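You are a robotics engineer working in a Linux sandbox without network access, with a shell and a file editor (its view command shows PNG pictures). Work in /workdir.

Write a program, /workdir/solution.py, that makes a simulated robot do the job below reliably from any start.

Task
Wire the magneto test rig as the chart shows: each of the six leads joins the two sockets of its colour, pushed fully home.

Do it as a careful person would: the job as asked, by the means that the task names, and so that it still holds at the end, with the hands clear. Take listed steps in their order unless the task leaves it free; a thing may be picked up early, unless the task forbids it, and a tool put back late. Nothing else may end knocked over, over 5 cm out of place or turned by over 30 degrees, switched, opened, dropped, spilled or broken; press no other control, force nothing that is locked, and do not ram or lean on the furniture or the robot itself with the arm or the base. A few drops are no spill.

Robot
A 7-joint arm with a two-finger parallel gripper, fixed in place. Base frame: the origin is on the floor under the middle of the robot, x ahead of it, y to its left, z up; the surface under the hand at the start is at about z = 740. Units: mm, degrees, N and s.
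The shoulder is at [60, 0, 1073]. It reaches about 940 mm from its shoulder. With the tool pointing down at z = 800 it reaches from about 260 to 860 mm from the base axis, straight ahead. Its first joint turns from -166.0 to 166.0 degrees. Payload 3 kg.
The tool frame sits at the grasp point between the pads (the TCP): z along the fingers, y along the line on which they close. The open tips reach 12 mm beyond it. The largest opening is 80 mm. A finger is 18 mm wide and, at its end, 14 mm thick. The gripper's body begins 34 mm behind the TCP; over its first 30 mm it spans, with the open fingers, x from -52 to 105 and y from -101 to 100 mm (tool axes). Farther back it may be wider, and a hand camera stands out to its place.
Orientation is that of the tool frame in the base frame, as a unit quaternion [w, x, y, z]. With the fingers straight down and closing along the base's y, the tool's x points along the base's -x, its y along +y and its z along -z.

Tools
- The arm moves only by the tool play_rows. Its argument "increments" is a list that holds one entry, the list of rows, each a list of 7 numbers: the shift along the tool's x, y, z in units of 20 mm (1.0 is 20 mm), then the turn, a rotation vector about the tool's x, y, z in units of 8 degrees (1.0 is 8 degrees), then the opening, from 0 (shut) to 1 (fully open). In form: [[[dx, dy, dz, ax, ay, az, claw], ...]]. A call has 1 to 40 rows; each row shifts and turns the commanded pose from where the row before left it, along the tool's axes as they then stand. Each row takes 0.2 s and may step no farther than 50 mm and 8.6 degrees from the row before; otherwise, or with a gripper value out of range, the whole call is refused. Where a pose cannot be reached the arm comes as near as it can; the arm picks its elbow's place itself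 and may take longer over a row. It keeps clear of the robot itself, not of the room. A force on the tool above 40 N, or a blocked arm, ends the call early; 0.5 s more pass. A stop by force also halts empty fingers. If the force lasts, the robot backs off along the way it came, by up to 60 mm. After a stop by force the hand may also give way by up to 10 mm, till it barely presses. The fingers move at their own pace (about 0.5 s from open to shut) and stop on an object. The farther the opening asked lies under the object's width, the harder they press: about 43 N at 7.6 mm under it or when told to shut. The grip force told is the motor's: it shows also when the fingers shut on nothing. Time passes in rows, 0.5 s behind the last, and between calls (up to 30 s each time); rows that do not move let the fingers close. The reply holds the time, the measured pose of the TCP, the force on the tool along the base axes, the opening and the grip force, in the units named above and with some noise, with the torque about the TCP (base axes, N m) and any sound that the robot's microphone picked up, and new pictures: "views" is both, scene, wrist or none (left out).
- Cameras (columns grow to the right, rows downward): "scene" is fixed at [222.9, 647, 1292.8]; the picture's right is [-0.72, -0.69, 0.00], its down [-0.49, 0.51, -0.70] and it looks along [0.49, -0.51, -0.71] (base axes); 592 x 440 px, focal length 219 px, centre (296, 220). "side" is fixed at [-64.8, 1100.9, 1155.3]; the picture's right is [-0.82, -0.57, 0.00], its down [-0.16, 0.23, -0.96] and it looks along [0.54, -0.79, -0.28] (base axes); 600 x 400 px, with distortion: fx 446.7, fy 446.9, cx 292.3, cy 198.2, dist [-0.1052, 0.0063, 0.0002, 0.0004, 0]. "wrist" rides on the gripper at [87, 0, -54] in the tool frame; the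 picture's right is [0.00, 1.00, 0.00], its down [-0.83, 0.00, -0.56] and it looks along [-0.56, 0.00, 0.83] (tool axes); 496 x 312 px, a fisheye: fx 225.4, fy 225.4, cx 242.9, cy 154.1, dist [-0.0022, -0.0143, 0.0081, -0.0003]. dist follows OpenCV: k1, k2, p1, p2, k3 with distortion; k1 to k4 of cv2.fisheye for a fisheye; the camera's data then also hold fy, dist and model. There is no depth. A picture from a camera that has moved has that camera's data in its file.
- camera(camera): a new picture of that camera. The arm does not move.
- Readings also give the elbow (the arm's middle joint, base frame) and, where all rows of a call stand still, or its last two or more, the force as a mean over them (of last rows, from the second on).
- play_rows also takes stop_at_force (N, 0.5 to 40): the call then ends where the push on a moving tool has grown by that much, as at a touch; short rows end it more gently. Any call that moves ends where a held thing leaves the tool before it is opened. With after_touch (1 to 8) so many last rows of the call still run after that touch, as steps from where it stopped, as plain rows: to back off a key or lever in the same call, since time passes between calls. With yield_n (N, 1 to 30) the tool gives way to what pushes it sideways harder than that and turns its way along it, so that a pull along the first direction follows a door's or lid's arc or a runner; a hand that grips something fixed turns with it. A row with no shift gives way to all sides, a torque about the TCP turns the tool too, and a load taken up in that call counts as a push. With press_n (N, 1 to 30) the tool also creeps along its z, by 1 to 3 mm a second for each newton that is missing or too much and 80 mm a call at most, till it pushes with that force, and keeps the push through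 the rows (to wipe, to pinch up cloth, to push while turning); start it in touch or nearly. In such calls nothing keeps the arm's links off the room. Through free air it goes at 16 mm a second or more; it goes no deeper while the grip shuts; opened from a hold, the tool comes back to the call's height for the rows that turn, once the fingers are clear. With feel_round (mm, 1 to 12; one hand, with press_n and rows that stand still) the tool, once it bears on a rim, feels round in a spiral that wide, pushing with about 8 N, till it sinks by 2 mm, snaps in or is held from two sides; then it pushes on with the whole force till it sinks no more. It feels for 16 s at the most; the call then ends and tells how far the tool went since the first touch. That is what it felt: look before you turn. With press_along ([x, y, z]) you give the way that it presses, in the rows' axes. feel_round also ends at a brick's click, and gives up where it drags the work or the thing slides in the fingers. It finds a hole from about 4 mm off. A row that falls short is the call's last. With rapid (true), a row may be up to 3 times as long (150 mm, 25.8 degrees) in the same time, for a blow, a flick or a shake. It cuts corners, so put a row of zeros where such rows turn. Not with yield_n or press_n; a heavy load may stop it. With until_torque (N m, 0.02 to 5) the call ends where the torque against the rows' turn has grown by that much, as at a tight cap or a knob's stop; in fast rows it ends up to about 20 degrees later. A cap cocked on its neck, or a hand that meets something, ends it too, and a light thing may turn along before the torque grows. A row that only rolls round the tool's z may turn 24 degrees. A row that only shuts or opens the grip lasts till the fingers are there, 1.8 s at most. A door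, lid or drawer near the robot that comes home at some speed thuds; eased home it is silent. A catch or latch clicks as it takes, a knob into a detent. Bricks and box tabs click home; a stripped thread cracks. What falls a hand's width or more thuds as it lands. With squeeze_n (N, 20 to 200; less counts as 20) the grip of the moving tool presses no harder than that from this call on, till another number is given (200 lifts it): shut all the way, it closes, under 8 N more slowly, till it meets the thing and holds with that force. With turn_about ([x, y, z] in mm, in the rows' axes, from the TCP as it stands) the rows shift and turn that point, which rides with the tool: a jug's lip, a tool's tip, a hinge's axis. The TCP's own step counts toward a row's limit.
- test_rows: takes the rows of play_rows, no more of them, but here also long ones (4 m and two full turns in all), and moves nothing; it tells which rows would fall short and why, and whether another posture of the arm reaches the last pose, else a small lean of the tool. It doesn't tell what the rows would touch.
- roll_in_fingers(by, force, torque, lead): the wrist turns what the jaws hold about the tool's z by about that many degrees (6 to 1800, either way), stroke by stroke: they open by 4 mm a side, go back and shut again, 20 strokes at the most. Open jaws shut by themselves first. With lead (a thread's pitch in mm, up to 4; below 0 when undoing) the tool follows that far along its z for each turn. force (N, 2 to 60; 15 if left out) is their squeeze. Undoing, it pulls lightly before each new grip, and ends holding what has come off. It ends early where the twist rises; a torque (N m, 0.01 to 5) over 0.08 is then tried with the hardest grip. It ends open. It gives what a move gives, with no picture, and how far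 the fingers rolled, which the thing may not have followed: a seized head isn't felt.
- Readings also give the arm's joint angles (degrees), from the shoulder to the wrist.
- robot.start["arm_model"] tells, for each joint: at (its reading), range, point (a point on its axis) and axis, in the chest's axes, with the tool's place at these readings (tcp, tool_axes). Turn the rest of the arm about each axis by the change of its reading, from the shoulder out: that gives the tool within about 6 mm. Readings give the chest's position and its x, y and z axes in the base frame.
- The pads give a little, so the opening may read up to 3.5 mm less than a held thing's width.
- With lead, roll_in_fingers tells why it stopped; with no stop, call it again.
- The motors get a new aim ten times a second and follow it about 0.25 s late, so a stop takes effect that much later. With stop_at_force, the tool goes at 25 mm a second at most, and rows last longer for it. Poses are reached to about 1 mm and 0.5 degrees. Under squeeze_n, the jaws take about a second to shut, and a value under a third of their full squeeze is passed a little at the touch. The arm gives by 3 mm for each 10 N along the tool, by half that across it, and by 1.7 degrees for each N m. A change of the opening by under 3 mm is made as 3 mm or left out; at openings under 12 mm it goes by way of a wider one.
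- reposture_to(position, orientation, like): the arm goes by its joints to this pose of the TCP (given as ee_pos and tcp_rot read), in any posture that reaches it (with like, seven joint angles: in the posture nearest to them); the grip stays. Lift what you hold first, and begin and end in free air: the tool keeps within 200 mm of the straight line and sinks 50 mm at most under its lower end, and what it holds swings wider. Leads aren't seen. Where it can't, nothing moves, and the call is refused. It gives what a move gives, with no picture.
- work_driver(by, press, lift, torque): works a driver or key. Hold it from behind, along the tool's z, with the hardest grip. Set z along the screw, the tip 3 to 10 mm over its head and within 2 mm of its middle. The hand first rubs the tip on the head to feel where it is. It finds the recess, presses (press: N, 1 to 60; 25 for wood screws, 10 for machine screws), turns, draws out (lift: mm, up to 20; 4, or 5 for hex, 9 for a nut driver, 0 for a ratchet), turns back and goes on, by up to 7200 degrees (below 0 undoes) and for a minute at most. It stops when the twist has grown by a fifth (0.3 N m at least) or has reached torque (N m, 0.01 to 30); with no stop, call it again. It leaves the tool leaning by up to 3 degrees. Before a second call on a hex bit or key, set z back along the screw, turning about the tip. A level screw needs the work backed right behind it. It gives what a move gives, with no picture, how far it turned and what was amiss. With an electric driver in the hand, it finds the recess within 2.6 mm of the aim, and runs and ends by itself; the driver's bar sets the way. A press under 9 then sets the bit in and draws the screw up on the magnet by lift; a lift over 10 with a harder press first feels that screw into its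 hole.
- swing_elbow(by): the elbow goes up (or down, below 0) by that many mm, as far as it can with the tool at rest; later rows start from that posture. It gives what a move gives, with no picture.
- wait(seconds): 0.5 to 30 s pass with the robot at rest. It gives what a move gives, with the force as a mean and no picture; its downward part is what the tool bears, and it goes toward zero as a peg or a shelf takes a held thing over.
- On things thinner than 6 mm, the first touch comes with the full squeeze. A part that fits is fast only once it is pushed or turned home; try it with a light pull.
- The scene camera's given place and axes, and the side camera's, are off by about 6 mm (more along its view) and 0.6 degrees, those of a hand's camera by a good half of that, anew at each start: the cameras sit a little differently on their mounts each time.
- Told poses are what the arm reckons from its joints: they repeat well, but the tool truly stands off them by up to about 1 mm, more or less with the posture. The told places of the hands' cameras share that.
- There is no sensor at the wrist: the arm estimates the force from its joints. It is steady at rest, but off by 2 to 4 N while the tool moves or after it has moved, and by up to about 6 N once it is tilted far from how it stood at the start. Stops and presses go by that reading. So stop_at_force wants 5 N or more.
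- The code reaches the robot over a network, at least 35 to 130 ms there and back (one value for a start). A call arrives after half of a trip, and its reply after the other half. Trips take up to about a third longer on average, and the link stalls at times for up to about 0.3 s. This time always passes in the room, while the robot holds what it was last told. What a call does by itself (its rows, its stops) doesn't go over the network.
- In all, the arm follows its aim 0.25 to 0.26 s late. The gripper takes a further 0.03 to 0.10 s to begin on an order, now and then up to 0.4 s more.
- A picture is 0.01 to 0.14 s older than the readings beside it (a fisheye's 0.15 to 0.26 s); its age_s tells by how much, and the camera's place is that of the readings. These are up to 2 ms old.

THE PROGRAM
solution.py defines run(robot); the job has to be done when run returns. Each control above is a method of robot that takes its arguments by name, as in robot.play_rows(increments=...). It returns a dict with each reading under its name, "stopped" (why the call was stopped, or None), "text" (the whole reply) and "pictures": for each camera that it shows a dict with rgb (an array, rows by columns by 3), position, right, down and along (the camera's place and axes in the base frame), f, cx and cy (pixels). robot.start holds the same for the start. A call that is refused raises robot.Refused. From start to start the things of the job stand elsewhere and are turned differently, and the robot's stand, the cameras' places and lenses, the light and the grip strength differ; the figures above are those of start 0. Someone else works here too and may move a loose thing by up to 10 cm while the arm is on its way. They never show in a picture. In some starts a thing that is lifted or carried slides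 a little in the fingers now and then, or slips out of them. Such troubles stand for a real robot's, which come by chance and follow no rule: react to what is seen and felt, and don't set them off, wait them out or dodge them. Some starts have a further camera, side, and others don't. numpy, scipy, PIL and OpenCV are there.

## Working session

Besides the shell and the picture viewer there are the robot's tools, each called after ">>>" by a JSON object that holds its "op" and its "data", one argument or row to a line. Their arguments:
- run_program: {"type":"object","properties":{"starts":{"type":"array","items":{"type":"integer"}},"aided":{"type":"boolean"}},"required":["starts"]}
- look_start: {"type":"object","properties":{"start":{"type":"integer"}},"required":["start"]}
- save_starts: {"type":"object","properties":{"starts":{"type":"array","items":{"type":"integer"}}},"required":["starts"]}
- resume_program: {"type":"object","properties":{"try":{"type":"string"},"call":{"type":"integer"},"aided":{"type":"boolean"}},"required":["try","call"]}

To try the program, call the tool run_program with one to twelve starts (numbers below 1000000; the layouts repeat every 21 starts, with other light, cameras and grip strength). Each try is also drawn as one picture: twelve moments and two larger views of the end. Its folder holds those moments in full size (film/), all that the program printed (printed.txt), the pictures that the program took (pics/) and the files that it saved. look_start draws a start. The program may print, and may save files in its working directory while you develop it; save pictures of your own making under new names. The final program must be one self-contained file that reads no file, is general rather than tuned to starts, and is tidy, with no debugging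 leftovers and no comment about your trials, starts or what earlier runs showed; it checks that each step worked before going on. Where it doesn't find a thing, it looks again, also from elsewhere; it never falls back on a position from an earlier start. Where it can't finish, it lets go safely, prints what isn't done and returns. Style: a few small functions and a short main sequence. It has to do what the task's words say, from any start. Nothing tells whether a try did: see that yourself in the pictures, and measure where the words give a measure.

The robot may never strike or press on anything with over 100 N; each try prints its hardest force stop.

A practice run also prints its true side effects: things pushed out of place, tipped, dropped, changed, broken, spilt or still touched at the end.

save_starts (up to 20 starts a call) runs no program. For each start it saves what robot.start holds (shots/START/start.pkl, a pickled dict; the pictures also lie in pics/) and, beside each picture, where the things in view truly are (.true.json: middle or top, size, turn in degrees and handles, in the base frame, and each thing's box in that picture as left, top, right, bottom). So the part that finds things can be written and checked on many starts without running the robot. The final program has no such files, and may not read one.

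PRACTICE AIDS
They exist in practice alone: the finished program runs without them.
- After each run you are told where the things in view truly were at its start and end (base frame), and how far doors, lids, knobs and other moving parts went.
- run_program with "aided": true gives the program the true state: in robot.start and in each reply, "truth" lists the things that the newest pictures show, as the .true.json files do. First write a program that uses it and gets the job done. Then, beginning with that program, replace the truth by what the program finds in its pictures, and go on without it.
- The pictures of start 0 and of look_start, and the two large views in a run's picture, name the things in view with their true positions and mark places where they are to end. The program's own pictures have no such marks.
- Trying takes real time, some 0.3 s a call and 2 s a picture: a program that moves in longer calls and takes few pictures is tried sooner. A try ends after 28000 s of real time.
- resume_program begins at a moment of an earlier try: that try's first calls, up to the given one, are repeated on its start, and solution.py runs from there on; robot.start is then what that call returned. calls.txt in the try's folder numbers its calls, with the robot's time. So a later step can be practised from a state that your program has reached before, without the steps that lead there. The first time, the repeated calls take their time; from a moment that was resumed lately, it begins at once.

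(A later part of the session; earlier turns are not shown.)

>>> {"op": "run_program", "data": {
  "starts": [0,11,16,7]
}}

```text
start 0: the program ran to its end; ended at 1321 s after 1183 calls; force stops 15, the hardest at 54 N; side effects: none; picture: runs/014_start0/film.png
truly, at the start (base frame, mm): orange lead middle [533.0, 577.0, 742.0]; orange plug middle [541.0, 742.0, 746.0], turned 20.0 degrees; orange plug middle [524.0, 412.0, 746.0], turned 32.0 degrees; blue lead middle [457.0, 466.0, 742.0]; blue plug middle [411.0, 625.0, 746.0], turned 179.0 degrees; blue plug middle [503.0, 308.0, 746.0], turned -179.0 degrees; red lead middle [331.0, 422.0, 742.0]; red plug middle [366.0, 583.0, 746.0], turned 6.0 degrees; red plug middle [296.0, 261.0, 746.0], turned 13.0 degrees; yellow lead middle [366.0, 28.0, 742.0]; yellow plug middle [346.0, 192.0, 746.0], turned 172.0 degrees; yellow plug middle [386.0, -136.0, 746.0], turned 173.0 degrees; green lead middle [391.0, 205.0, 744.0]; green plug middle [379.0, 369.0, 746.0], turned -166.0 degrees; green plug middle [422.0, 44.0, 746.0], turned -76.0 degrees; white lead middle [416.0, 122.0, 744.0]
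truly, at the end (base frame, mm): orange lead middle [494.0, 587.0, 764.0]; orange plug middle [566.0, 572.0, 785.0], turned -172.0 degrees; orange plug middle [566.0, 665.0, 785.0], turned -93.0 degrees; blue lead middle [420.0, 407.0, 761.0]; blue plug middle [353.0, 499.0, 747.0], turned -72.0 degrees; blue plug middle [564.0, 346.0, 785.0], turned -89.0 degrees; red lead middle [452.0, 501.0, 760.0]; red plug middle [399.0, 633.0, 747.0], turned -46.0 degrees; red plug middle [565.0, 398.0, 785.0], turned -89.0 degrees; yellow lead middle [513.0, 170.0, 757.0]; yellow plug middle [565.0, 120.0, 785.0], turned -87.0 degrees; yellow plug middle [565.0, 108.0, 747.0], turned -9.0 degrees; green lead middle [477.0, 213.0, 768.0]; green plug middle [566.0, 242.0, 785.0], turned -117.0 degrees; green plug middle [566.0, 172.0, 785.0], turned 134.0 degrees; white lead middle [480.0, 31.0, 763.0]
 did not get to its goal (stopped in row 12: the force on the tool passed its limit at 52 N (the readings are from after the stop); the commanded pose is now the measured one).
Trying again: the hand did not get to its goal (stopped in row 12: the force on the tool passed its limit at 51 N (the readings are from after the stop); the commanded pose is now the measured one).
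Trying again: the hand did not get to its goal (stopped in row 11: the force on the tool passed its limit at 54 N (the readings are from after the stop); the commanded pose is now the measured one).
Trying again: the hand did not get to its goal (stopped in row 12: the force on the tool passed its limit at 53 N (the readings are from after the stop); the commanded pose is now the measured one).
Trying again: the hand did not get to its goal (stopped in row 12: the force on the tool passed its limit at 51 N (the readings are from after the stop); the commanded pose is now the measured one).
Trying again: the yellow lead cannot be got at.
Trying again: the yellow lead cannot be got at.
Trying again: the yellow lead cannot be got at.
Trying again: the hand did not get to its goal (stopped in row 12: the force on the tool passed its limit at 46 N (the readings are from after the stop); the commanded pose is now the measured one).
Trying again: the hand did not get to its goal (stopped in row 12: the force on the tool passed its limit at 51 N (the readings are from after the stop); the commanded pose is now the measured one).
Trying again: the hand did not get to its goal (stopped in row 12: the force on the tool passed its limit at 48 N (the readings are from after the stop); the commanded pose is now the measured one).
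Trying again: the hand did not get to its goal (stopped in row 12: the force on the tool passed its limit at 53 N (the readings are from after the stop); the commanded pose is now the measured one).
Trying again: the hand did not get to its goal (stopped in row 13: the force on the tool passed its limit at 50 N (the readings are from after the stop); the commanded pose is now the measured one).
Trying again: the hand did not get to its goal (stopped in row 12: the force on the tool passed its limit at 50 N (the readings are from after the stop); the commanded pose is now the measured one).
Trying again: the yellow lead cannot be got at.
Trying again: the yellow lead cannot be got at.
Trying again: the yellow lead cannot be got at.
Not wired: red, orange, yellow, blue, white.

start 11: the program ran to its end; ended at 1155 s after 978 calls; force stops 3, the hardest at 58 N; side effects: none; picture: runs/014_start11/film.png
truly, at the start (base frame, mm): orange lead middle [491.0, 444.0, 742.0]; orange plug middle [494.0, 609.0, 746.0], turned 22.0 degrees; orange plug middle [490.0, 279.0, 746.0], turned 34.0 degrees; blue lead middle [450.0, 446.0, 742.0]; blue plug middle [442.0, 611.0, 746.0], turned 165.0 degrees; blue plug middle [458.0, 282.0, 746.0], turned 167.0 degrees; red lead middle [398.0, 538.0, 742.0]; red plug middle [413.0, 702.0, 746.0], turned 12.0 degrees; red plug middle [382.0, 373.0, 746.0], turned 20.0 degrees; yellow lead middle [405.0, -76.0, 744.0]; yellow plug middle [467.0, 75.0, 746.0], turned -120.0 degrees; yellow plug middle [370.0, -237.0, 746.0], turned 40.0 degrees; green lead middle [349.0, 30.0, 742.0]; green plug middle [371.0, 194.0, 746.0], turned 24.0 degrees; green plug middle [326.0, -133.0, 746.0], turned 18.0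 degrees; white lead middle [430.0, -11.0, 742.0]
truly, at the end (base frame, mm): orange lead middle [460.0, 672.0, 758.0]; orange plug middle [530.0, 806.0, 747.0], turned -145.0 degrees; orange plug middle [516.0, 565.0, 785.0], turned -99.0 degrees; blue lead middle [438.0, 339.0, 768.0]; blue plug middle [516.0, 246.0, 785.0], turned 83.0 degrees; blue plug middle [516.0, 420.0, 785.0], turned 61.0 degrees; red lead middle [456.0, 391.0, 762.0]; red plug middle [517.0, 384.0, 747.0], turned 178.0 degrees; red plug middle [516.0, 298.0, 785.0], turned -91.0 degrees; yellow lead middle [438.0, 113.0, 768.0]; yellow plug middle [516.0, 194.0, 785.0], turned -78.0 degrees; yellow plug middle [516.0, 20.0, 785.0], turned -109.0 degrees; green lead middle [430.0, 116.0, 770.0]; green plug middle [516.0, 72.0, 785.0], turned -1.0 degrees; green plug middle [516.0, 142.0, 785.0], turned -78.0 degrees; white lead middle [430.0, -65.0, 766.0]
Trying again: something lies beside the orange plug.
Trying again: something lies beside the orange plug.
Trying again: the hand did not get to its goal (it fell short).
Trying again: the hand did not get to its goal (it fell short).
Trying again: the hand did not get to its goal (stopped in row 12: the force on the tool passed its limit at 56 N (the readings are from after the stop); the commanded pose is now the measured one).
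Trying again: the hand did not get to its goal (stopped in row 12: the force on the tool passed its limit at 48 N (the readings are from after the stop); the commanded pose is now the measured one).
Trying again: the red lead cannot be got at.
Trying again: the red lead cannot be got at.
Trying again: the red lead cannot be got at.
Trying again: the hand did not get to its goal (it fell short).
Trying again: the hand did not get to its goal (it fell short).
Trying again: the bench could not be looked over.
Trying again: the red lead cannot be got at.
Trying again: the red lead cannot be got at.
Trying again: the red lead cannot be got at.
Trying again: the hand did not get to its goal (it fell short).
Trying again: the hand did not get to its goal (stopped in row 13: the force on the tool passed its limit at 58 N (the readings are from after the stop); the commanded pose is now the measured one).
Trying again: the red lead cannot be got at.
Trying again: the red lead cannot be got at.
Trying again: the red lead cannot be got at.
Trying again: the red lead cannot be got at.
Trying again: the red lead cannot be got at.
Trying again: the red lead cannot be got at.
Trying again: the red lead cannot be got at.
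Trying again: the red lead cannot be got at.
Trying again: the red lead cannot be got at.
Trying again: the red lead cannot be got at.
Trying again: the red lead cannot be got at.
Trying again: the red lead cannot be got at.
Trying again: the red lead cannot be got at.
Trying again: the red lead cannot be got at.
Trying again: the red lead cannot be got at.
Trying again: the red lead cannot be got at.
Not wired: red, orange, yellow, blue, white.

start 16: the program ran to its end; ended at 1120 s after 1136 calls; force stops 0; side effects: none; picture: runs/014_start16/film.png
truly, at the start (base frame, mm): orange lead middle [590.0, 526.0, 742.0]; orange plug middle [575.0, 690.0, 746.0], turned 28.0 degrees; orange plug middle [632.0, 367.0, 746.0], turned -178.0 degrees; blue lead middle [562.0, 430.0, 742.0]; blue plug middle [523.0, 591.0, 746.0], turned 102.0 degrees; blue plug middle [604.0, 271.0, 746.0], turned 137.0 degrees; red lead middle [492.0, 531.0, 742.0]; red plug middle [459.0, 692.0, 746.0], turned 29.0 degrees; red plug middle [525.0, 369.0, 746.0], turned 37.0 degrees; yellow lead middle [452.0, -39.0, 742.0]; yellow plug middle [407.0, 120.0, 746.0], turned -179.0 degrees; yellow plug middle [497.0, -198.0, 746.0], turned -178.0 degrees; green lead middle [504.0, 80.0, 742.0]; green plug middle [528.0, 242.0, 746.0], turned 87.0 degrees; green plug middle [506.0, -83.0, 746.0], turned -150.0 degrees; white lead middle [542.0, 87.0, 744.0]
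truly, at the end (base frame, mm): orange lead middle [588.0, 542.0, 766.0]; orange plug middle [666.0, 615.0, 785.0], turned 90.0 degrees; orange plug middle [666.0, 522.0, 785.0], turned 34.0 degrees; blue lead middle [571.0, 343.0, 779.0]; blue plug middle [620.0, 301.0, 753.0], turned 131.0 degrees; blue plug middle [666.0, 296.0, 785.0], turned -91.0 degrees; red lead middle [580.0, 390.0, 763.0]; red plug middle [666.0, 418.0, 785.0], turned -155.0 degrees; red plug middle [666.0, 348.0, 785.0], turned 104.0 degrees; yellow lead middle [572.0, 19.0, 759.0]; yellow plug middle [626.0, -41.0, 746.0], turned 149.0 degrees; yellow plug middle [666.0, 70.0, 785.0], turned -98.0 degrees; green lead middle [579.0, 163.0, 763.0]; green plug middle [666.0, 192.0, 785.0], turned 133.0 degrees; green plug middle [666.0, 122.0, 785.0], turned -138.0 degrees; white lead middle [580.0, -19.0, 763.0]
Trying again: the hand did not get to its goal (it fell short).
Trying again: the bench could not be looked over.
Trying again: the hand did not get to its goal (it fell short).
Trying again: the hand did not get to its goal (stopped in row 9: the held thing left the tool; the commanded pose is now the measured one).
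Trying again: the hand did not get to its goal (stopped in row 18: the held thing left the tool; the commanded pose is now the measured one).
Trying again: the hand did not get to its goal (it fell short).
Trying again: the hand did not get to its goal (stopped in row 17: the held thing left the tool; the commanded pose is now the measured one).
Trying again: something lies beside the yellow plug.
Trying again: the blue plug is no longer where it was.
Trying again: the blue plug is no longer where it was.
Trying again: the blue plug is no longer where it was.
Trying again: the hand did not get to its goal (stopped in row 15: the held thing left the tool; the commanded pose is now the measured one).
Trying again: the yellow lead cannot be got at.
Trying again: the yellow lead cannot be got at.
Trying again: the yellow lead cannot be got at.
Trying again: the yellow lead cannot be got at.
Trying again: the yellow lead cannot be got at.
Trying again: the yellow lead cannot be got at.
Trying again: the yellow lead cannot be got at.
Trying again: the yellow lead cannot be got at.
Trying again: the blue plug is no longer where it was.
Trying again: the blue plug is no longer where it was.
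Trying again: the blue plug is no longer where it was.
Trying again: the yellow lead cannot be got at.
Trying again: the yellow lead cannot be got at.
Trying again: the yellow lead cannot be got at.
Trying again: the blue plug is no longer where it was.
Trying again: the blue plug is no longer where it was.
Trying again: the blue plug is no longer where it was.
Trying again: the yellow lead cannot be got at.
Trying again: the yellow lead cannot be got at.
Trying again: the yellow lead cannot be got at.
Not wired: yellow, blue, white.

start 7: the program ran to its end; ended at 78 s after 76 calls; force stops 0; side effects: none; picture: runs/014_start7/film.png
truly, at the start (base frame, mm): orange lead middle [328.0, 517.0, 743.0]; orange plug middle [258.0, 666.0, 746.0], turned -106.0 degrees; orange plug middle [388.0, 364.0, 746.0], turned -73.0 degrees; blue lead middle [340.0, 515.0, 744.0]; blue plug middle [190.0, 580.0, 746.0], turned -68.0 degrees; blue plug middle [466.0, 417.0, 746.0], turned 58.0 degrees; red lead middle [351.0, 413.0, 742.0]; red plug middle [225.0, 519.0, 746.0], turned -17.0 degrees; red plug middle [478.0, 307.0, 746.0], turned 3.0 degrees; yellow lead middle [545.0, 52.0, 744.0]; yellow plug middle [469.0, 197.0, 746.0], turned -101.0 degrees; yellow plug middle [647.0, -77.0, 746.0], turned 73.0 degrees; green lead middle [534.0, 98.0, 742.0]; green plug middle [388.0, 172.0, 746.0], turned 40.0 degrees; green plug middle [680.0, 26.0, 746.0], turned 10.0 degrees; white lead middle [670.0, 222.0, 742.0]
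truly, at the end (base frame, mm): orange lead middle [328.0, 517.0, 743.0]; orange plug middle [258.0, 666.0, 746.0], turned -106.0 degrees; orange plug middle [388.0, 364.0, 746.0], turned -73.0 degrees; blue lead middle [340.0, 515.0, 744.0]; blue plug middle [190.0, 580.0, 746.0], turned -68.0 degrees; blue plug middle [466.0, 417.0, 746.0], turned 58.0 degrees; red lead middle [351.0, 413.0, 742.0]; red plug middle [225.0, 519.0, 746.0], turned -17.0 degrees; red plug middle [478.0, 307.0, 746.0], turned 3.0 degrees; yellow lead middle [545.0, 52.0, 744.0]; yellow plug middle [469.0, 197.0, 746.0], turned -101.0 degrees; yellow plug middle [647.0, -77.0, 746.0], turned 73.0 degrees; green lead middle [534.0, 98.0, 742.0]; green plug middle [388.0, 172.0, 746.0], turned 40.0 degrees; green plug middle [680.0, 26.0, 746.0], turned 10.0 degrees; white lead middle [670.0, 222.0, 742.0]
No lead is wired: two sockets of each colour were not found.
```

```bash
cd /workdir; ls runs | tail -4; wc -l runs/014*/trace.txt
```

```text
014_start0
014_start11
014_start16
014_start7
  200 runs/014_start0/trace.txt
  171 runs/014_start11/trace.txt
  172 runs/014_start16/trace.txt
    1 runs/014_start7/trace.txt
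  544 total
```

```bash
cd /workdir && cat > tr.sh <<'EOF'
sed -e 's/stopped in row [0-9]*: //' -e 's/the commanded pose is now the measured one//' -e 's/(the readings.*| */|/' -e 's/the hand did not get to its goal//' -e 's/heard None | //' -e 's/the force on the tool passed its limit/LIMIT/' -e 's/ (the readings[^ ]* [a-z ]*)*//' runs/$1/trace.txt | cut -c1-${2:-190}
EOF
sh tr.sh 014_start0 | head -100
```

```text
cal [575.7 320.3 740.5] [-0.63 -1.88 -2.98 -0.29  0.32 -0.1 ] 9 views
  unwind from [130 31 -125 146 6 57 21]
     to [-12 -29 30 152 18 55 4] None
S0 t=49 tests=14 r(-209,259,76)(-279,-53,-104) o(-50,96,-92)(-32,418,84) y(-190,-452,-84)(-229,-132,96) g(-154,-270,-76)(-196,44,88)c6 b(-73,-7,-72)(-162,300,104) w(-118,-353,-72)(-170,-38,8
  rake [-37 143 16 0 28 0] [-160 143 16 0 28 0]
S1 t=74 tests=6 r(-210,258,76)(-279,-53,-104) o(-45,388,56)(-150,98,-80) y(-190,-452,-84)(-229,-132,96) g(-154,-270,-76)(-196,44,88)c8 b(-162,295,88)(-92,0,-44) w(-118,-353,-72)(-170,-38,88)
  pick orange [-151 104 20 -80 10 0] clr 7  cost 26
    caught False
    tip [-31.3  -0.   20.4] gap 10.7 q [106 39 -53 122 34 46 111]
  push [0 345 45] pitch 10 roll 6
    play [-18 343 59 -0 9 6] heard snap | the force on the tool changed by as much as was ask gap 10.7 F [-5 -3 0] q [68 78 -35 43 34 56 46] t 104
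    end [345] 25.25
  unwind from [71 62 -37 38 25 80 50]
     to [49 5 -0 121 -0 55 49] None
S2 t=126 tests=12 r(-210,258,76)(-279,-54,-104) o(-182,119,-92) y(-190,-452,-84)(-229,-132,96) g(-154,-270,-76)(-196,43,88)c6 b(-163,295,84)(-92,-2,-44)c19 w(-118,-353,-72)(-171,-39,88)c4
  pick orange [-180 124 18 253 10 0] clr 4.5  cost 28
    caught False
    tip [-31.4  -0.   17.6] gap 11.0 q [58 24 -3 121 -3 44 -196]
  push [-0 252 45] pitch 10 roll 0
    play [-31 252 57 -0 10 -0] the force on the tool changed by as much as was ask gap 11.0 F [-1 -1 1] q [80 63 -40 78 37 47 35] t 158
    play [-24 251 57 -0 9 -0] it sank and bears again, or is held from two sides;  gap 11.0 F [-2 -1 -0] q [78 64 -39 75 36 48 36] t 163
    play [-24 251 57 -0 10 -0] the force on the tool changed by as much as was aske gap 11.0 F [-5 -3 0] q [78 63 -38 76 36 48 36] t 165
    play [-18 251 56 -0 9 -0] heard snap | None gap 11.0 F [-26 -11 3] q [77 64 -38 74 35 48 35] t 167
  !! push_home  (it fell short)
  unwind from [79 48 -45 70 27 67 37]
     to [49 4 0 121 -0 55 49] None
S3 t=189 tests=11 r(-210,258,76)(-279,-54,-104) y(-190,-452,-84)(-229,-133,96) g(-154,-270,-76)(-196,43,88)c4 b(-91,-4,-44)(-163,296,84) w(-119,-352,-72)(-171,-39,88)c8
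  pick blue [-94 -1 15 -44 10 0] clr 1.5  cost 2
    tip [-31.9  -0.   14.8] gap 11.0 q [44 32 -6 128 -20 20 105]
  push [-0 26 45] pitch 10 roll 0
    play [-17 26 54 0 10 -0] heard snap | None gap 11.0 F [-19 -6 4] q [29 34 5 118 -23 21 54] t 215
  !! push_home  (it fell short)
S4 t=233 tests=14 r(-210,258,76)(-279,-53,-104)c3 y(-191,-452,-84)(-229,-132,96) g(-155,-270,-76)(-196,43,88)c6 b(-228,240,124) w(-119,-352,-72)(-170,-38,88)c3
  pick yellow [-229 -135 14 96 0 0] clr 1.5  cost 4
    tip [-31.9  -0.    7.9] gap 11.0 q [31 19 -1 162 -9 -1 -56]
  push [-0 -200 45] pitch 0 roll 0
    play [-18 -201 52 0 -1 -0] the force on the tool changed by as much as was ask gap 11.0 F [3 -2 -4] q [-24 30 33 131 -36 28 38] t 261
    play [-17 -200 52 -0 -0 -0] heard snap | None gap 11.0 F [-23 -6 -0] q [-23 30 33 131 -36 27 39] t 264
  !! push_home  (it fell short)
  unwind from [-37 -3 50 129 3 52 12]
     to [-12 -29 31 152 17 55 5] None
S5 t=284 tests=14 r(-210,258,80)(-279,-54,-104)c3 y(-205,26,108) g(-154,-271,-76)(-190,44,88)c23 b(-228,241,124) w(-118,-353,-72)(-170,-39,88)c10
  pick yellow [-202 18 21 108 20 0] clr 7  cost 78
    caught False
    tip [-29.4   0.   28.7] gap 10.7 q [-27 28 62 151 -29 11 -49]
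    play [-205 23 271 65 20 -0] heard thud | the held thing left the tool; the commanded pose is  gap 0.0 F [-1 0 -1] q [-87 24 131 152 -24 27 -2] t 302
  !! next_step  (the held thing left the tool; )
  unwind from [-88 25 132 152 -25 29 -1]
     to [33 -4 10 132 1 53 42] None
S6 t=322 tests=14 r(-210,258,76)(-279,-53,-104)c5 y(-19,-214,-104) g(-154,-271,-76)(-193,44,92)c8 b(-228,240,124) w(-119,-352,-76)(-170,-38,88)c4
  !! next_step the yellow lead cannot be got at
S7 t=336 tests=5 r(-210,258,76)(-279,-53,-104)c3 y(-19,-214,-104) g(-154,-270,-76)(-193,44,92)c6 b(-228,240,124) w(-119,-352,-72)(-170,-38,88)c4
  !! next_step the yellow lead cannot be got at
S8 t=350 tests=5 r(-210,258,76)(-279,-54,-104)c5 y(-19,-214,-104) g(-155,-270,-76)(-192,44,92)c8 b(-228,240,124) w(-119,-352,-72)(-170,-39,88)c7
  !! next_step the yellow lead cannot be got at
S9 t=364 tests=5 r(-210,258,76)(-279,-54,-104)c6 y(-19,-214,-104) g(-154,-270,-76)(-193,44,92)c7 b(-228,240,124) w(-118,-353,-72)(-170,-38,88)c4
  !! next_step the yellow lead cannot be got at
S10 t=377 tests=5 r(-210,258,76)(-279,-53,-104)c3 y(-19,-214,-104) g(-154,-271,-76)(-192,44,92)c6 b(-228,240,124) w(-119,-352,-72)(-170,-38,88)c8
  pick blue [-225 235 20 124 10 0] clr 7  cost 71
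    play [-226 237 25 124 10 0] the force on the tool changed by as much as was aske gap 26.1 F [0 -1 2] q [42 42 19 111 -8 25 -61] t 388
  !! pick something lies beside the blue plug
  unwind from [33 16 29 109 2 53 -64]
     to [39 5 10 121 -1 54 50] None
S11 t=408 tests=14 r(-209,258,76)(-279,-53,-104)c3 y(-19,-214,-104) g(-154,-271,-76)(-192,44,92)c6 b(-228,240,124) w(-118,-353,-72)(-170,-38,88)c3
  pick blue [-225 236 18 124 10 0] clr 4.5  cost 74
    play [-226 238 25 124 10 0] the force on the tool changed by as much as was aske gap 26.1 F [-0 0 0] q [43 42 18 111 -6 24 -62] t 419
  !! pick something lies beside the blue plug
S12 t=437 tests=14 r(-209,258,76)(-279,-54,-104)c4 y(-19,-214,-104) g(-154,-271,-76)(-193,44,92)c8 b(-228,240,124) w(-118,-353,-72)(-170,-38,88)c8
  pick white [-121 -349 15 -57 10 0] clr 1.5  cost 9
    tip [-31.4  -0.   15.3] gap 11.0 q [15 24 -24 153 -46 -2 97]
  push [0 -345 45] pitch 10 roll -0
    play [-19 -346 54 -0 9 0] heard snap | the force on the tool changed by as much as was ask gap 11.0 F [-2 -1 -1] q [-7 22 3 142 -3 6 -1] t 463
    end [-345] 25.0
S13 t=478 tests=15 r(-209,258,76)(-279,-54,-104)c5 y(-19,-214,-104) g(-220,-179,-144)(-216,50,148) b(-227,240,124) w(-124,-139,56)
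  pick white [-126 -141 16 56 0 0] clr 4.5  cost 16
    caught False
    tip [-32.1  -0.   11.6] gap 11.0 q [-1 6 25 154 -8 20 -24]
  push [-0 -252 45] pitch 0 roll 0
    play [-15 -252 56 -0 -1 0] heard snap | None gap 11.0 F [-23 -3 8] q [-10 24 16 134 -16 23 19] t 502
  !! push_home  (it fell short)
S14 t=518 tests=11 r(-210,258,80)(-279,-54,-104)c6 y(-9,-208,-96) g(-216,50,148)(-220,-179,-144) b(-228,241,124)
  pick green [-216 -176 15 216 10 0] clr 1.5  cost 2
    tip [-31.6  -0.   15. ] gap 11.0 q [-48 39 58 153 -72 40 -140]
  push [-0 -148 45] pitch 10 roll 0
    play [-18 -149 54 -0 9 -0] heard snap | the force on the tool changed by as much as was ask gap 11.0 F [-3 -0 -2] q [-123 -31 149 133 43 16 -10] t 552
    end [-148] 23.5
  unwind from [-95 21 117 139 -32 46 45]
     to [-2 -24 27 149 13 54 15] None
S15 t=574 tests=15 r(-210,258,80)(-279,-53,-104)c5 y(-9,-208,-96) g(-195,80,108) b(-228,241,124)
  pick green [-194 76 15 108 10 0] clr 1.5  cost 5
    tip [-30.8   0.   14.7] gap 11.0 q [13 36 29 134 -36 13 -36]
  push [0 -78 45] pitch 10 roll 0
    play [-17 -79 53 -0 10 -0] heard snap | the force on the tool changed by as much as was ask gap 11.0 F [-2 -0 -0] q [-6 33 29 127 -53 23 66] t 597
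    end [-78] 24.5
  unwind from [-22 -8 50 135 2 41 27]
     to [24 -15 9 143 3 52 32] None
S16 t=617 tests=11 r(-209,258,80)(-279,-54,-104)c6 y(-9,-208,-96) b(-227,240,124)(-18,-228,-20)c236
  pick red [-278 -49 15 256 10 0] clr 1.5  cost 9
    tip [-31.6   0.   14.8] gap 11.0 q [22 21 21 152 -39 21 -176]
  push [0 78 45] pitch 10 roll 0
```

```bash
cd /workdir && cat mk.sh && wc -l src/*.py && cat src/a_core.py src/b_rig.py
```

```text
cd /workdir; cat src/a_core.py src/b_rig.py src/c_see.py src/d_act.py src/e_plan.py "$@" > solution.py; python3 -m py_compile solution.py
  175 src/a_core.py
  136 src/b_rig.py
  135 src/c_see.py
  210 src/d_act.py
  320 src/e_plan.py
    7 src/z_exp.py
   57 src/z_log.py
    9 src/z_res.py
 1049 total
"""Wires the magneto test rig: each lead goes into the two sockets of its colour.

Once the rig is found, all places are in its frame: the origin lies on the table under the middle
of the row of sockets, x points into the boxes, y to the left and z up. A pose of the hand is
(x, y, z, yaw, pitch, roll): yaw is where the side without the camera faces, pitch leans the
fingers that way and roll leans them to the left of it. Units are mm, degrees and N.
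"""
import itertools
from dataclasses import dataclass

import cv2
import numpy as np
from scipy import ndimage, sparse
from scipy.optimize import least_squares
from scipy.sparse.csgraph import dijkstra
from scipy.spatial.transform import Rotation

HUES = {'red': 2, 'orange': 23, 'yellow': 47, 'green': 136, 'blue': 221}
COLOURS = [*HUES, 'white']

TABLE_Z, SHOULDER_X = 740, 60
SOCKET_Z, SOCKET_RADIUS, PLUG_Z = 45, 12, 5.5
SOCKET_VIEWS = [(-110, 300, 130, 25, 5, 20), (-100, 230, 90, 0, 10, 0), (-110, 150, 150, 30, -15, 0),
                (-110, 60, 110, -20, 5, 25), (-100, -40, 100, 25, 10, -25), (-110, -150, 150, -30, -15, 0),
                (-100, -250, 90, 0, 10, 0), (-110, -300, 130, -25, 5, -20)]


class Trouble(Exception):
    """A step did not work as it should."""


# ---------------------------------------------------------------- geometry and the arm

def heading(yaw):
    return np.array([np.cos(np.radians(yaw)), np.sin(np.radians(yaw))])


def bearing(vector):
    return np.degrees(np.arctan2(vector[1], vector[0]))


def wrapped(angle):
    return (angle + 180) % 360 - 180


def tool_axes(pose):
    yaw, pitch, roll = pose[3:]
    return Rotation.from_euler('ZXY', [yaw, roll, -pitch], degrees=True).as_matrix() * [-1, 1, -1]


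def rows_through(start, poses, opening, step, turn):
    """Rows of play_rows that lead from the pose start through the poses."""
    rows, here = [], np.array(start, float)
    for goal in np.array(poses, float):
        gap = goal - here
        count = int(max(np.linalg.norm(gap[:3]) / step, np.abs(gap[3:]).sum() / turn)) + 1
        for pose in np.linspace(here, goal, count + 1)[1:]:
            axes = tool_axes(here)
            twist = Rotation.from_matrix(axes.T @ tool_axes(pose)).as_rotvec(degrees=True)
            rows.append([*((pose - here)[:3] @ axes / 20).tolist(), *(twist / 8).tolist(), opening])
            here = pose
    return rows


class View:
    """A picture of the wrist camera, with the camera's place and axes."""

    def __init__(self, picture, place, axes):
        self.picture, self.place, self.axes = picture, place, axes
        self.rgb = picture['rgb'].astype(np.float32)
        self.focal = np.array([picture['f'], picture['fy']])
        self.centre = np.array([picture['cx'], picture['cy']])

    def remounted(self, mount):
        """The same picture from a camera shifted by mount[:3] and turned by mount[3:]."""
        turn = Rotation.from_rotvec(mount[3:], degrees=True).as_matrix()
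        return View(self.picture, self.place + mount[:3] @ self.axes, turn.T @ self.axes)

    def pixels(self, points):
        local = (points - self.place) @ self.axes.T
        off_axis = np.hypot(local[..., :1], local[..., 1:2]) + 1e-9
        angle = np.arctan2(off_axis, local[..., 2:])
        bent = angle * np.polyval([*self.picture['dist'][::-1], 1], angle ** 2)
        return local[..., :2] * bent / off_axis * self.focal + self.centre

    def ray(self, pixel):
        flat = cv2.fisheye.undistortPoints(((pixel - self.centre) / self.focal).reshape(1, 1, 2),
                                           np.eye(3), np.array(self.picture['dist'], float))
        ray = np.append(flat, 1) @ self.axes
        return ray / np.linalg.norm(ray)

    def colours(self, points):
        """What the picture shows at a grid of points."""
        pixels = self.pixels(points).astype(np.float32)
        return cv2.remap(self.rgb, pixels[..., 0], pixels[..., 1], cv2.INTER_CUBIC).clip(1, 255)


class Arm:
    """The robot, worked in a level frame of choice."""

    def __init__(self, robot):
        self.robot, self.reading = robot, robot.start
        self.origin, self.axes = np.array([0., 0, TABLE_Z]), np.eye(3)
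        self.mount = np.zeros(6)
        self.opening, self.yaw = 1.0, 0.0

    def shift_frame(self, origin, yaw):
        self.origin = self.origin + self.axes @ origin
        self.axes = self.axes @ Rotation.from_euler('z', yaw, degrees=True).as_matrix()
        self.yaw -= yaw

    def local(self, point):
        return (np.array(point, float) - self.origin) @ self.axes

    @property
    def pose(self):
        """The measured pose. Its yaw counts whole turns of the wrist."""
        axes = Rotation.from_quat(np.roll(self.reading['tcp_rot'], -1)).as_matrix()
        yaw, roll, pitch = Rotation.from_matrix(self.axes.T @ axes * [-1, 1, -1]).as_euler('ZXY', degrees=True)
        return np.array([*self.local(self.reading['ee_pos']), self.yaw + wrapped(yaw - self.yaw), -pitch, roll])

    @property
    def gap(self):
        return self.reading['finger_gap']

    def play(self, rows, **options):
        """Plays rows, and tells whether they ran to their end."""
        for first in range(0, len(rows), 20):
            self.reading = self.robot.play_rows(increments=[rows[first:first + 20]], **options)
            self.yaw = self.pose[3]
            if self.reading['stopped']:
                return False
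        return True

    def rest(self, count=2):
        return [[0, 0, 0, 0, 0, 0, self.opening]] * count

    def move(self, *poses, step=35, **options):
        """Goes through the poses, and tells whether the hand got there."""
        played = self.play(rows_through(self.pose, poses, self.opening, step, 8) + self.rest(), **options)
        return played and np.abs(self.pose - poses[-1]).max() < 6

    def go(self, *poses, **options):
        if not self.move(*poses, **options):
            raise Trouble(f"the hand did not get to its goal ({self.reading['stopped'] or 'it fell short'})")

    def unwind(self, pose):
        """Goes to a pose by the joints, into the posture that has the elbow up."""
        position, axes = self.origin + self.axes @ pose[:3], self.axes @ tool_axes(pose)
        azimuth = bearing(position - (SHOULDER_X, 0, 0))
        like = [azimuth, 0, 0, 120, 0, 50, azimuth - pose[3] - bearing(self.axes[:, 0])]
        try:
            self.reading = self.robot.reposture_to(position=position.tolist(), like=np.array(like).tolist(),
                                                   orientation=np.roll(Rotation.from_matrix(axes).as_quat(), 1).tolist())
            self.yaw = pose[3]
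        except self.robot.Refused:
            self.reading = self.robot.swing_elbow(by=200)

    @property
    def shoulder(self):
        return self.local([SHOULDER_X, 0, 0])[:2]

    def can_go(self, *poses):
        rows = rows_through(self.pose, poses, self.opening, 150, 40)
        try:
            return 'every row is in reach' in self.robot.test_rows(increments=[rows])['text']
        except self.robot.Refused:
            return False

    def look(self):
        picture = self.robot.camera(camera='wrist')['pictures']['wrist']
        axes = np.array([picture['right'], picture['down'], picture['along']]) @ self.axes
        return View(picture, self.local(picture['position']), axes).remounted(self.mount)


# ---------------------------------------------------------------- the rig

def colour_name(rgb):
    hue, saturation, _ = cv2.cvtColor(np.float32([[rgb]]) / 255, cv2.COLOR_RGB2HSV)[0, 0]
    return 'white' if saturation < .33 else min(HUES, key=lambda name: abs(wrapped(hue - HUES[name])))


def round_spots(view):
    """Colour and place of the spots on a dark ground that have a socket's size if at its height."""
    value = cv2.GaussianBlur(view.rgb.max(-1), (0, 0), .7) + 5
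    ground = cv2.morphologyEx(cv2.blur(value, (3, 3)), cv2.MORPH_OPEN, np.ones((21, 21)))
    spots = []
    bright = (value > 1.7 * ground) & (2 * value > ground + ndimage.maximum_filter(value, 7))
    _, labels, stats, centres = cv2.connectedComponentsWithStats(bright.astype(np.uint8))
    for label in np.flatnonzero((stats[:, 4] > 15) & (stats[:, 4] > .45 * stats[:, 2:4].max(1) ** 2 * .8)):
        ray = view.ray(centres[label])
        distance = (SOCKET_Z - view.place[2]) / min(ray[2], -.01)
        if .5 < np.sqrt(stats[label, 4] / np.pi) * distance / view.focal[0] / SOCKET_RADIUS < 1.15:
            colour = colour_name(np.median(view.rgb[labels == label], 0))
            spots.append((colour, (view.place + distance * ray)[:2]))
    return spots


def socket_row(view):
    """The longest straight row of coloured spots: the spots, and the yaw that faces them."""
    spots = round_spots(view)
    places = np.array([place for _, place in spots])
    best, best_score = ([], 0), 0
    for a, b in itertools.combinations(places, 2):
        yaw = bearing(a - b) + 90
        if (a - view.place[:2]) @ heading(yaw) < 0:
            yaw += 180
        off = np.abs((places - a) @ heading(yaw))
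        row = [spot for spot, far in zip(spots, off) if far < 8]
        score = len({name for name, _ in row}) + sum(name != 'white' for name, _ in row) - off[off < 8].mean() / 8
        if score > best_score:
            best, best_score = (row, wrapped(yaw)), score
    return best


def face_rig(arm):
    """Looks round for the row of sockets and sets the arm's frame roughly on it."""
    for height, yaw in itertools.product((300, 230), (25, -20, 65, -60, 105)):
        pose = [*(350 * heading(yaw) + (SHOULDER_X, 0)), height, yaw, 5, 0]
        if not arm.can_go(pose):
            continue
        arm.go(pose)
        row, facing = socket_row(arm.look())
        if len(row) >= 8 and len({name for name, _ in row}) >= 5:
            middle = np.mean([place for name, place in row], 0)
            arm.shift_frame([*middle, 0], facing)
            return
    raise Trouble('the rig was not found')


def on_face(y, z):
    y, z = np.broadcast_arrays(y, z)
    return np.stack([np.zeros(y.shape), y, z], -1)


def rim_centre(view, y, z):
    """The centre of the bright disc near (y, z) on the rig's face, or None if it has no clean rim."""
    angles = np.linspace(0, 2 * np.pi, 48, endpoint=False)
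    spokes = np.stack([np.cos(angles), np.sin(angles), np.ones(48)], 1)
    radii = np.arange(-4, 4, .2) + SOCKET_RADIUS
    for _ in range(2):
        value = view.colours(on_face(y + spokes[:, :1] * radii, z + spokes[:, 1:2] * radii)).max(-1)
        inner, outer = value[:, :5].mean(1, keepdims=True), value[:, -5:].mean(1, keepdims=True)
        if (inner < 1.3 * outer).any():
            return None
        rim = radii[0] + .2 * ((value - outer) / (inner - outer)).clip(0, 1).sum(1)
        fit = np.linalg.lstsq(spokes, rim, rcond=None)[0]
        y, z = y + fit[0], z + fit[1]
    return on_face(y, z) if (rim - spokes @ fit).std() < .5 else None


def seen_sockets(view):
    """Colour and centre of the sockets that a view shows well."""
    y, z = np.meshgrid(np.arange(-260, 260.) + view.place[1], np.arange(-30, 31.) + SOCKET_Z)
    face = view.colours(on_face(y, z))
    radius = np.hypot(*np.mgrid[-17:18, -17:18])
    disc, ring = (radius > 4) & (radius < 11), (radius > 13) & (radius < 17)
    score = cv2.filter2D(np.log(face.max(-1)), -1, disc / disc.sum() - ring / ring.sum())
    found = []
    for row, column in np.argwhere((score == ndimage.maximum_filter(score, 35)) & (score > .4)):
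        centre = rim_centre(view, y[row, column], z[row, column])
        if centre is not None and abs(centre[2] - SOCKET_Z) < 13:
            inside = np.abs(np.hypot(y - centre[1], z - centre[2]) - 7.5) < 2
            found.append((colour_name(np.median(face[inside], 0)), centre))
    return found


def adjust(views):
    """Fits the sockets' places and the error of the camera's mount to the views."""
    sightings = sorted(((centre, name, view) for view in views for name, centre in seen_sockets(view)),
                       key=lambda sighting: sighting[0][1])
    breaks = np.flatnonzero(np.diff([centre[1] for centre, _, _ in sightings]) > 18) + 1
    groups = [[sightings[i] for i in part] for part in np.split(np.arange(len(sightings)), breaks) if len(part) > 1]
    names = [max(COLOURS, key=[name for _, name, _ in group].count) for group in groups]
    if sorted(names) != sorted(2 * COLOURS):
        return None

    def misfit(values):
        places = values[6:].reshape(-1, 3)
        moved = {view: view.remounted(values[:6]) for view in views}
        line = np.polyfit(places[:, 1], places[:, ::2], 1)
        return np.concatenate([moved[view].pixels(place) - view.pixels(centre)
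                               for place, group in zip(places, groups) for centre, _, view in group]
                              + [.3 * (places[:, ::2] - places[:, 1:2] * line[0] - line[1]).ravel(),
                                 values[:6] * [.03, .03, .03, .3, .3, .3]])

    first = np.concatenate([np.zeros(6)] + [group[0][0] for group in groups])
    values = least_squares(misfit, first, loss='soft_l1', f_scale=.3).x
    return values[:6], names, values[6:].reshape(-1, 3)


def measure_sockets(arm):
    """Measures the sockets from many sides, and sets the arm's frame and the camera's mount by them."""
    views = []
    for shift in (0, 90, -90):
        for x, y, *rest in SOCKET_VIEWS:
            poses = ([x, (y + shift) * share, *rest] for share in (1, .8, .6, .4))
            pose = next((pose for pose in poses if arm.can_go(pose)), None)
            if pose:
                arm.go(pose)
                views.append(arm.look())
        result = adjust(views)
        if result:
            arm.mount, names, places = result
            middle, yaw = places.mean(0) - (0, 0, SOCKET_Z), bearing(places[-1] - places[0]) - 90
            arm.shift_frame(middle, yaw)
            places = Rotation.from_euler('z', -yaw, degrees=True).apply(places - middle)
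            return {colour: [place for name, place in zip(names, places) if name == colour] for colour in COLOURS}
    raise Trouble('two sockets of each colour were not found')
```

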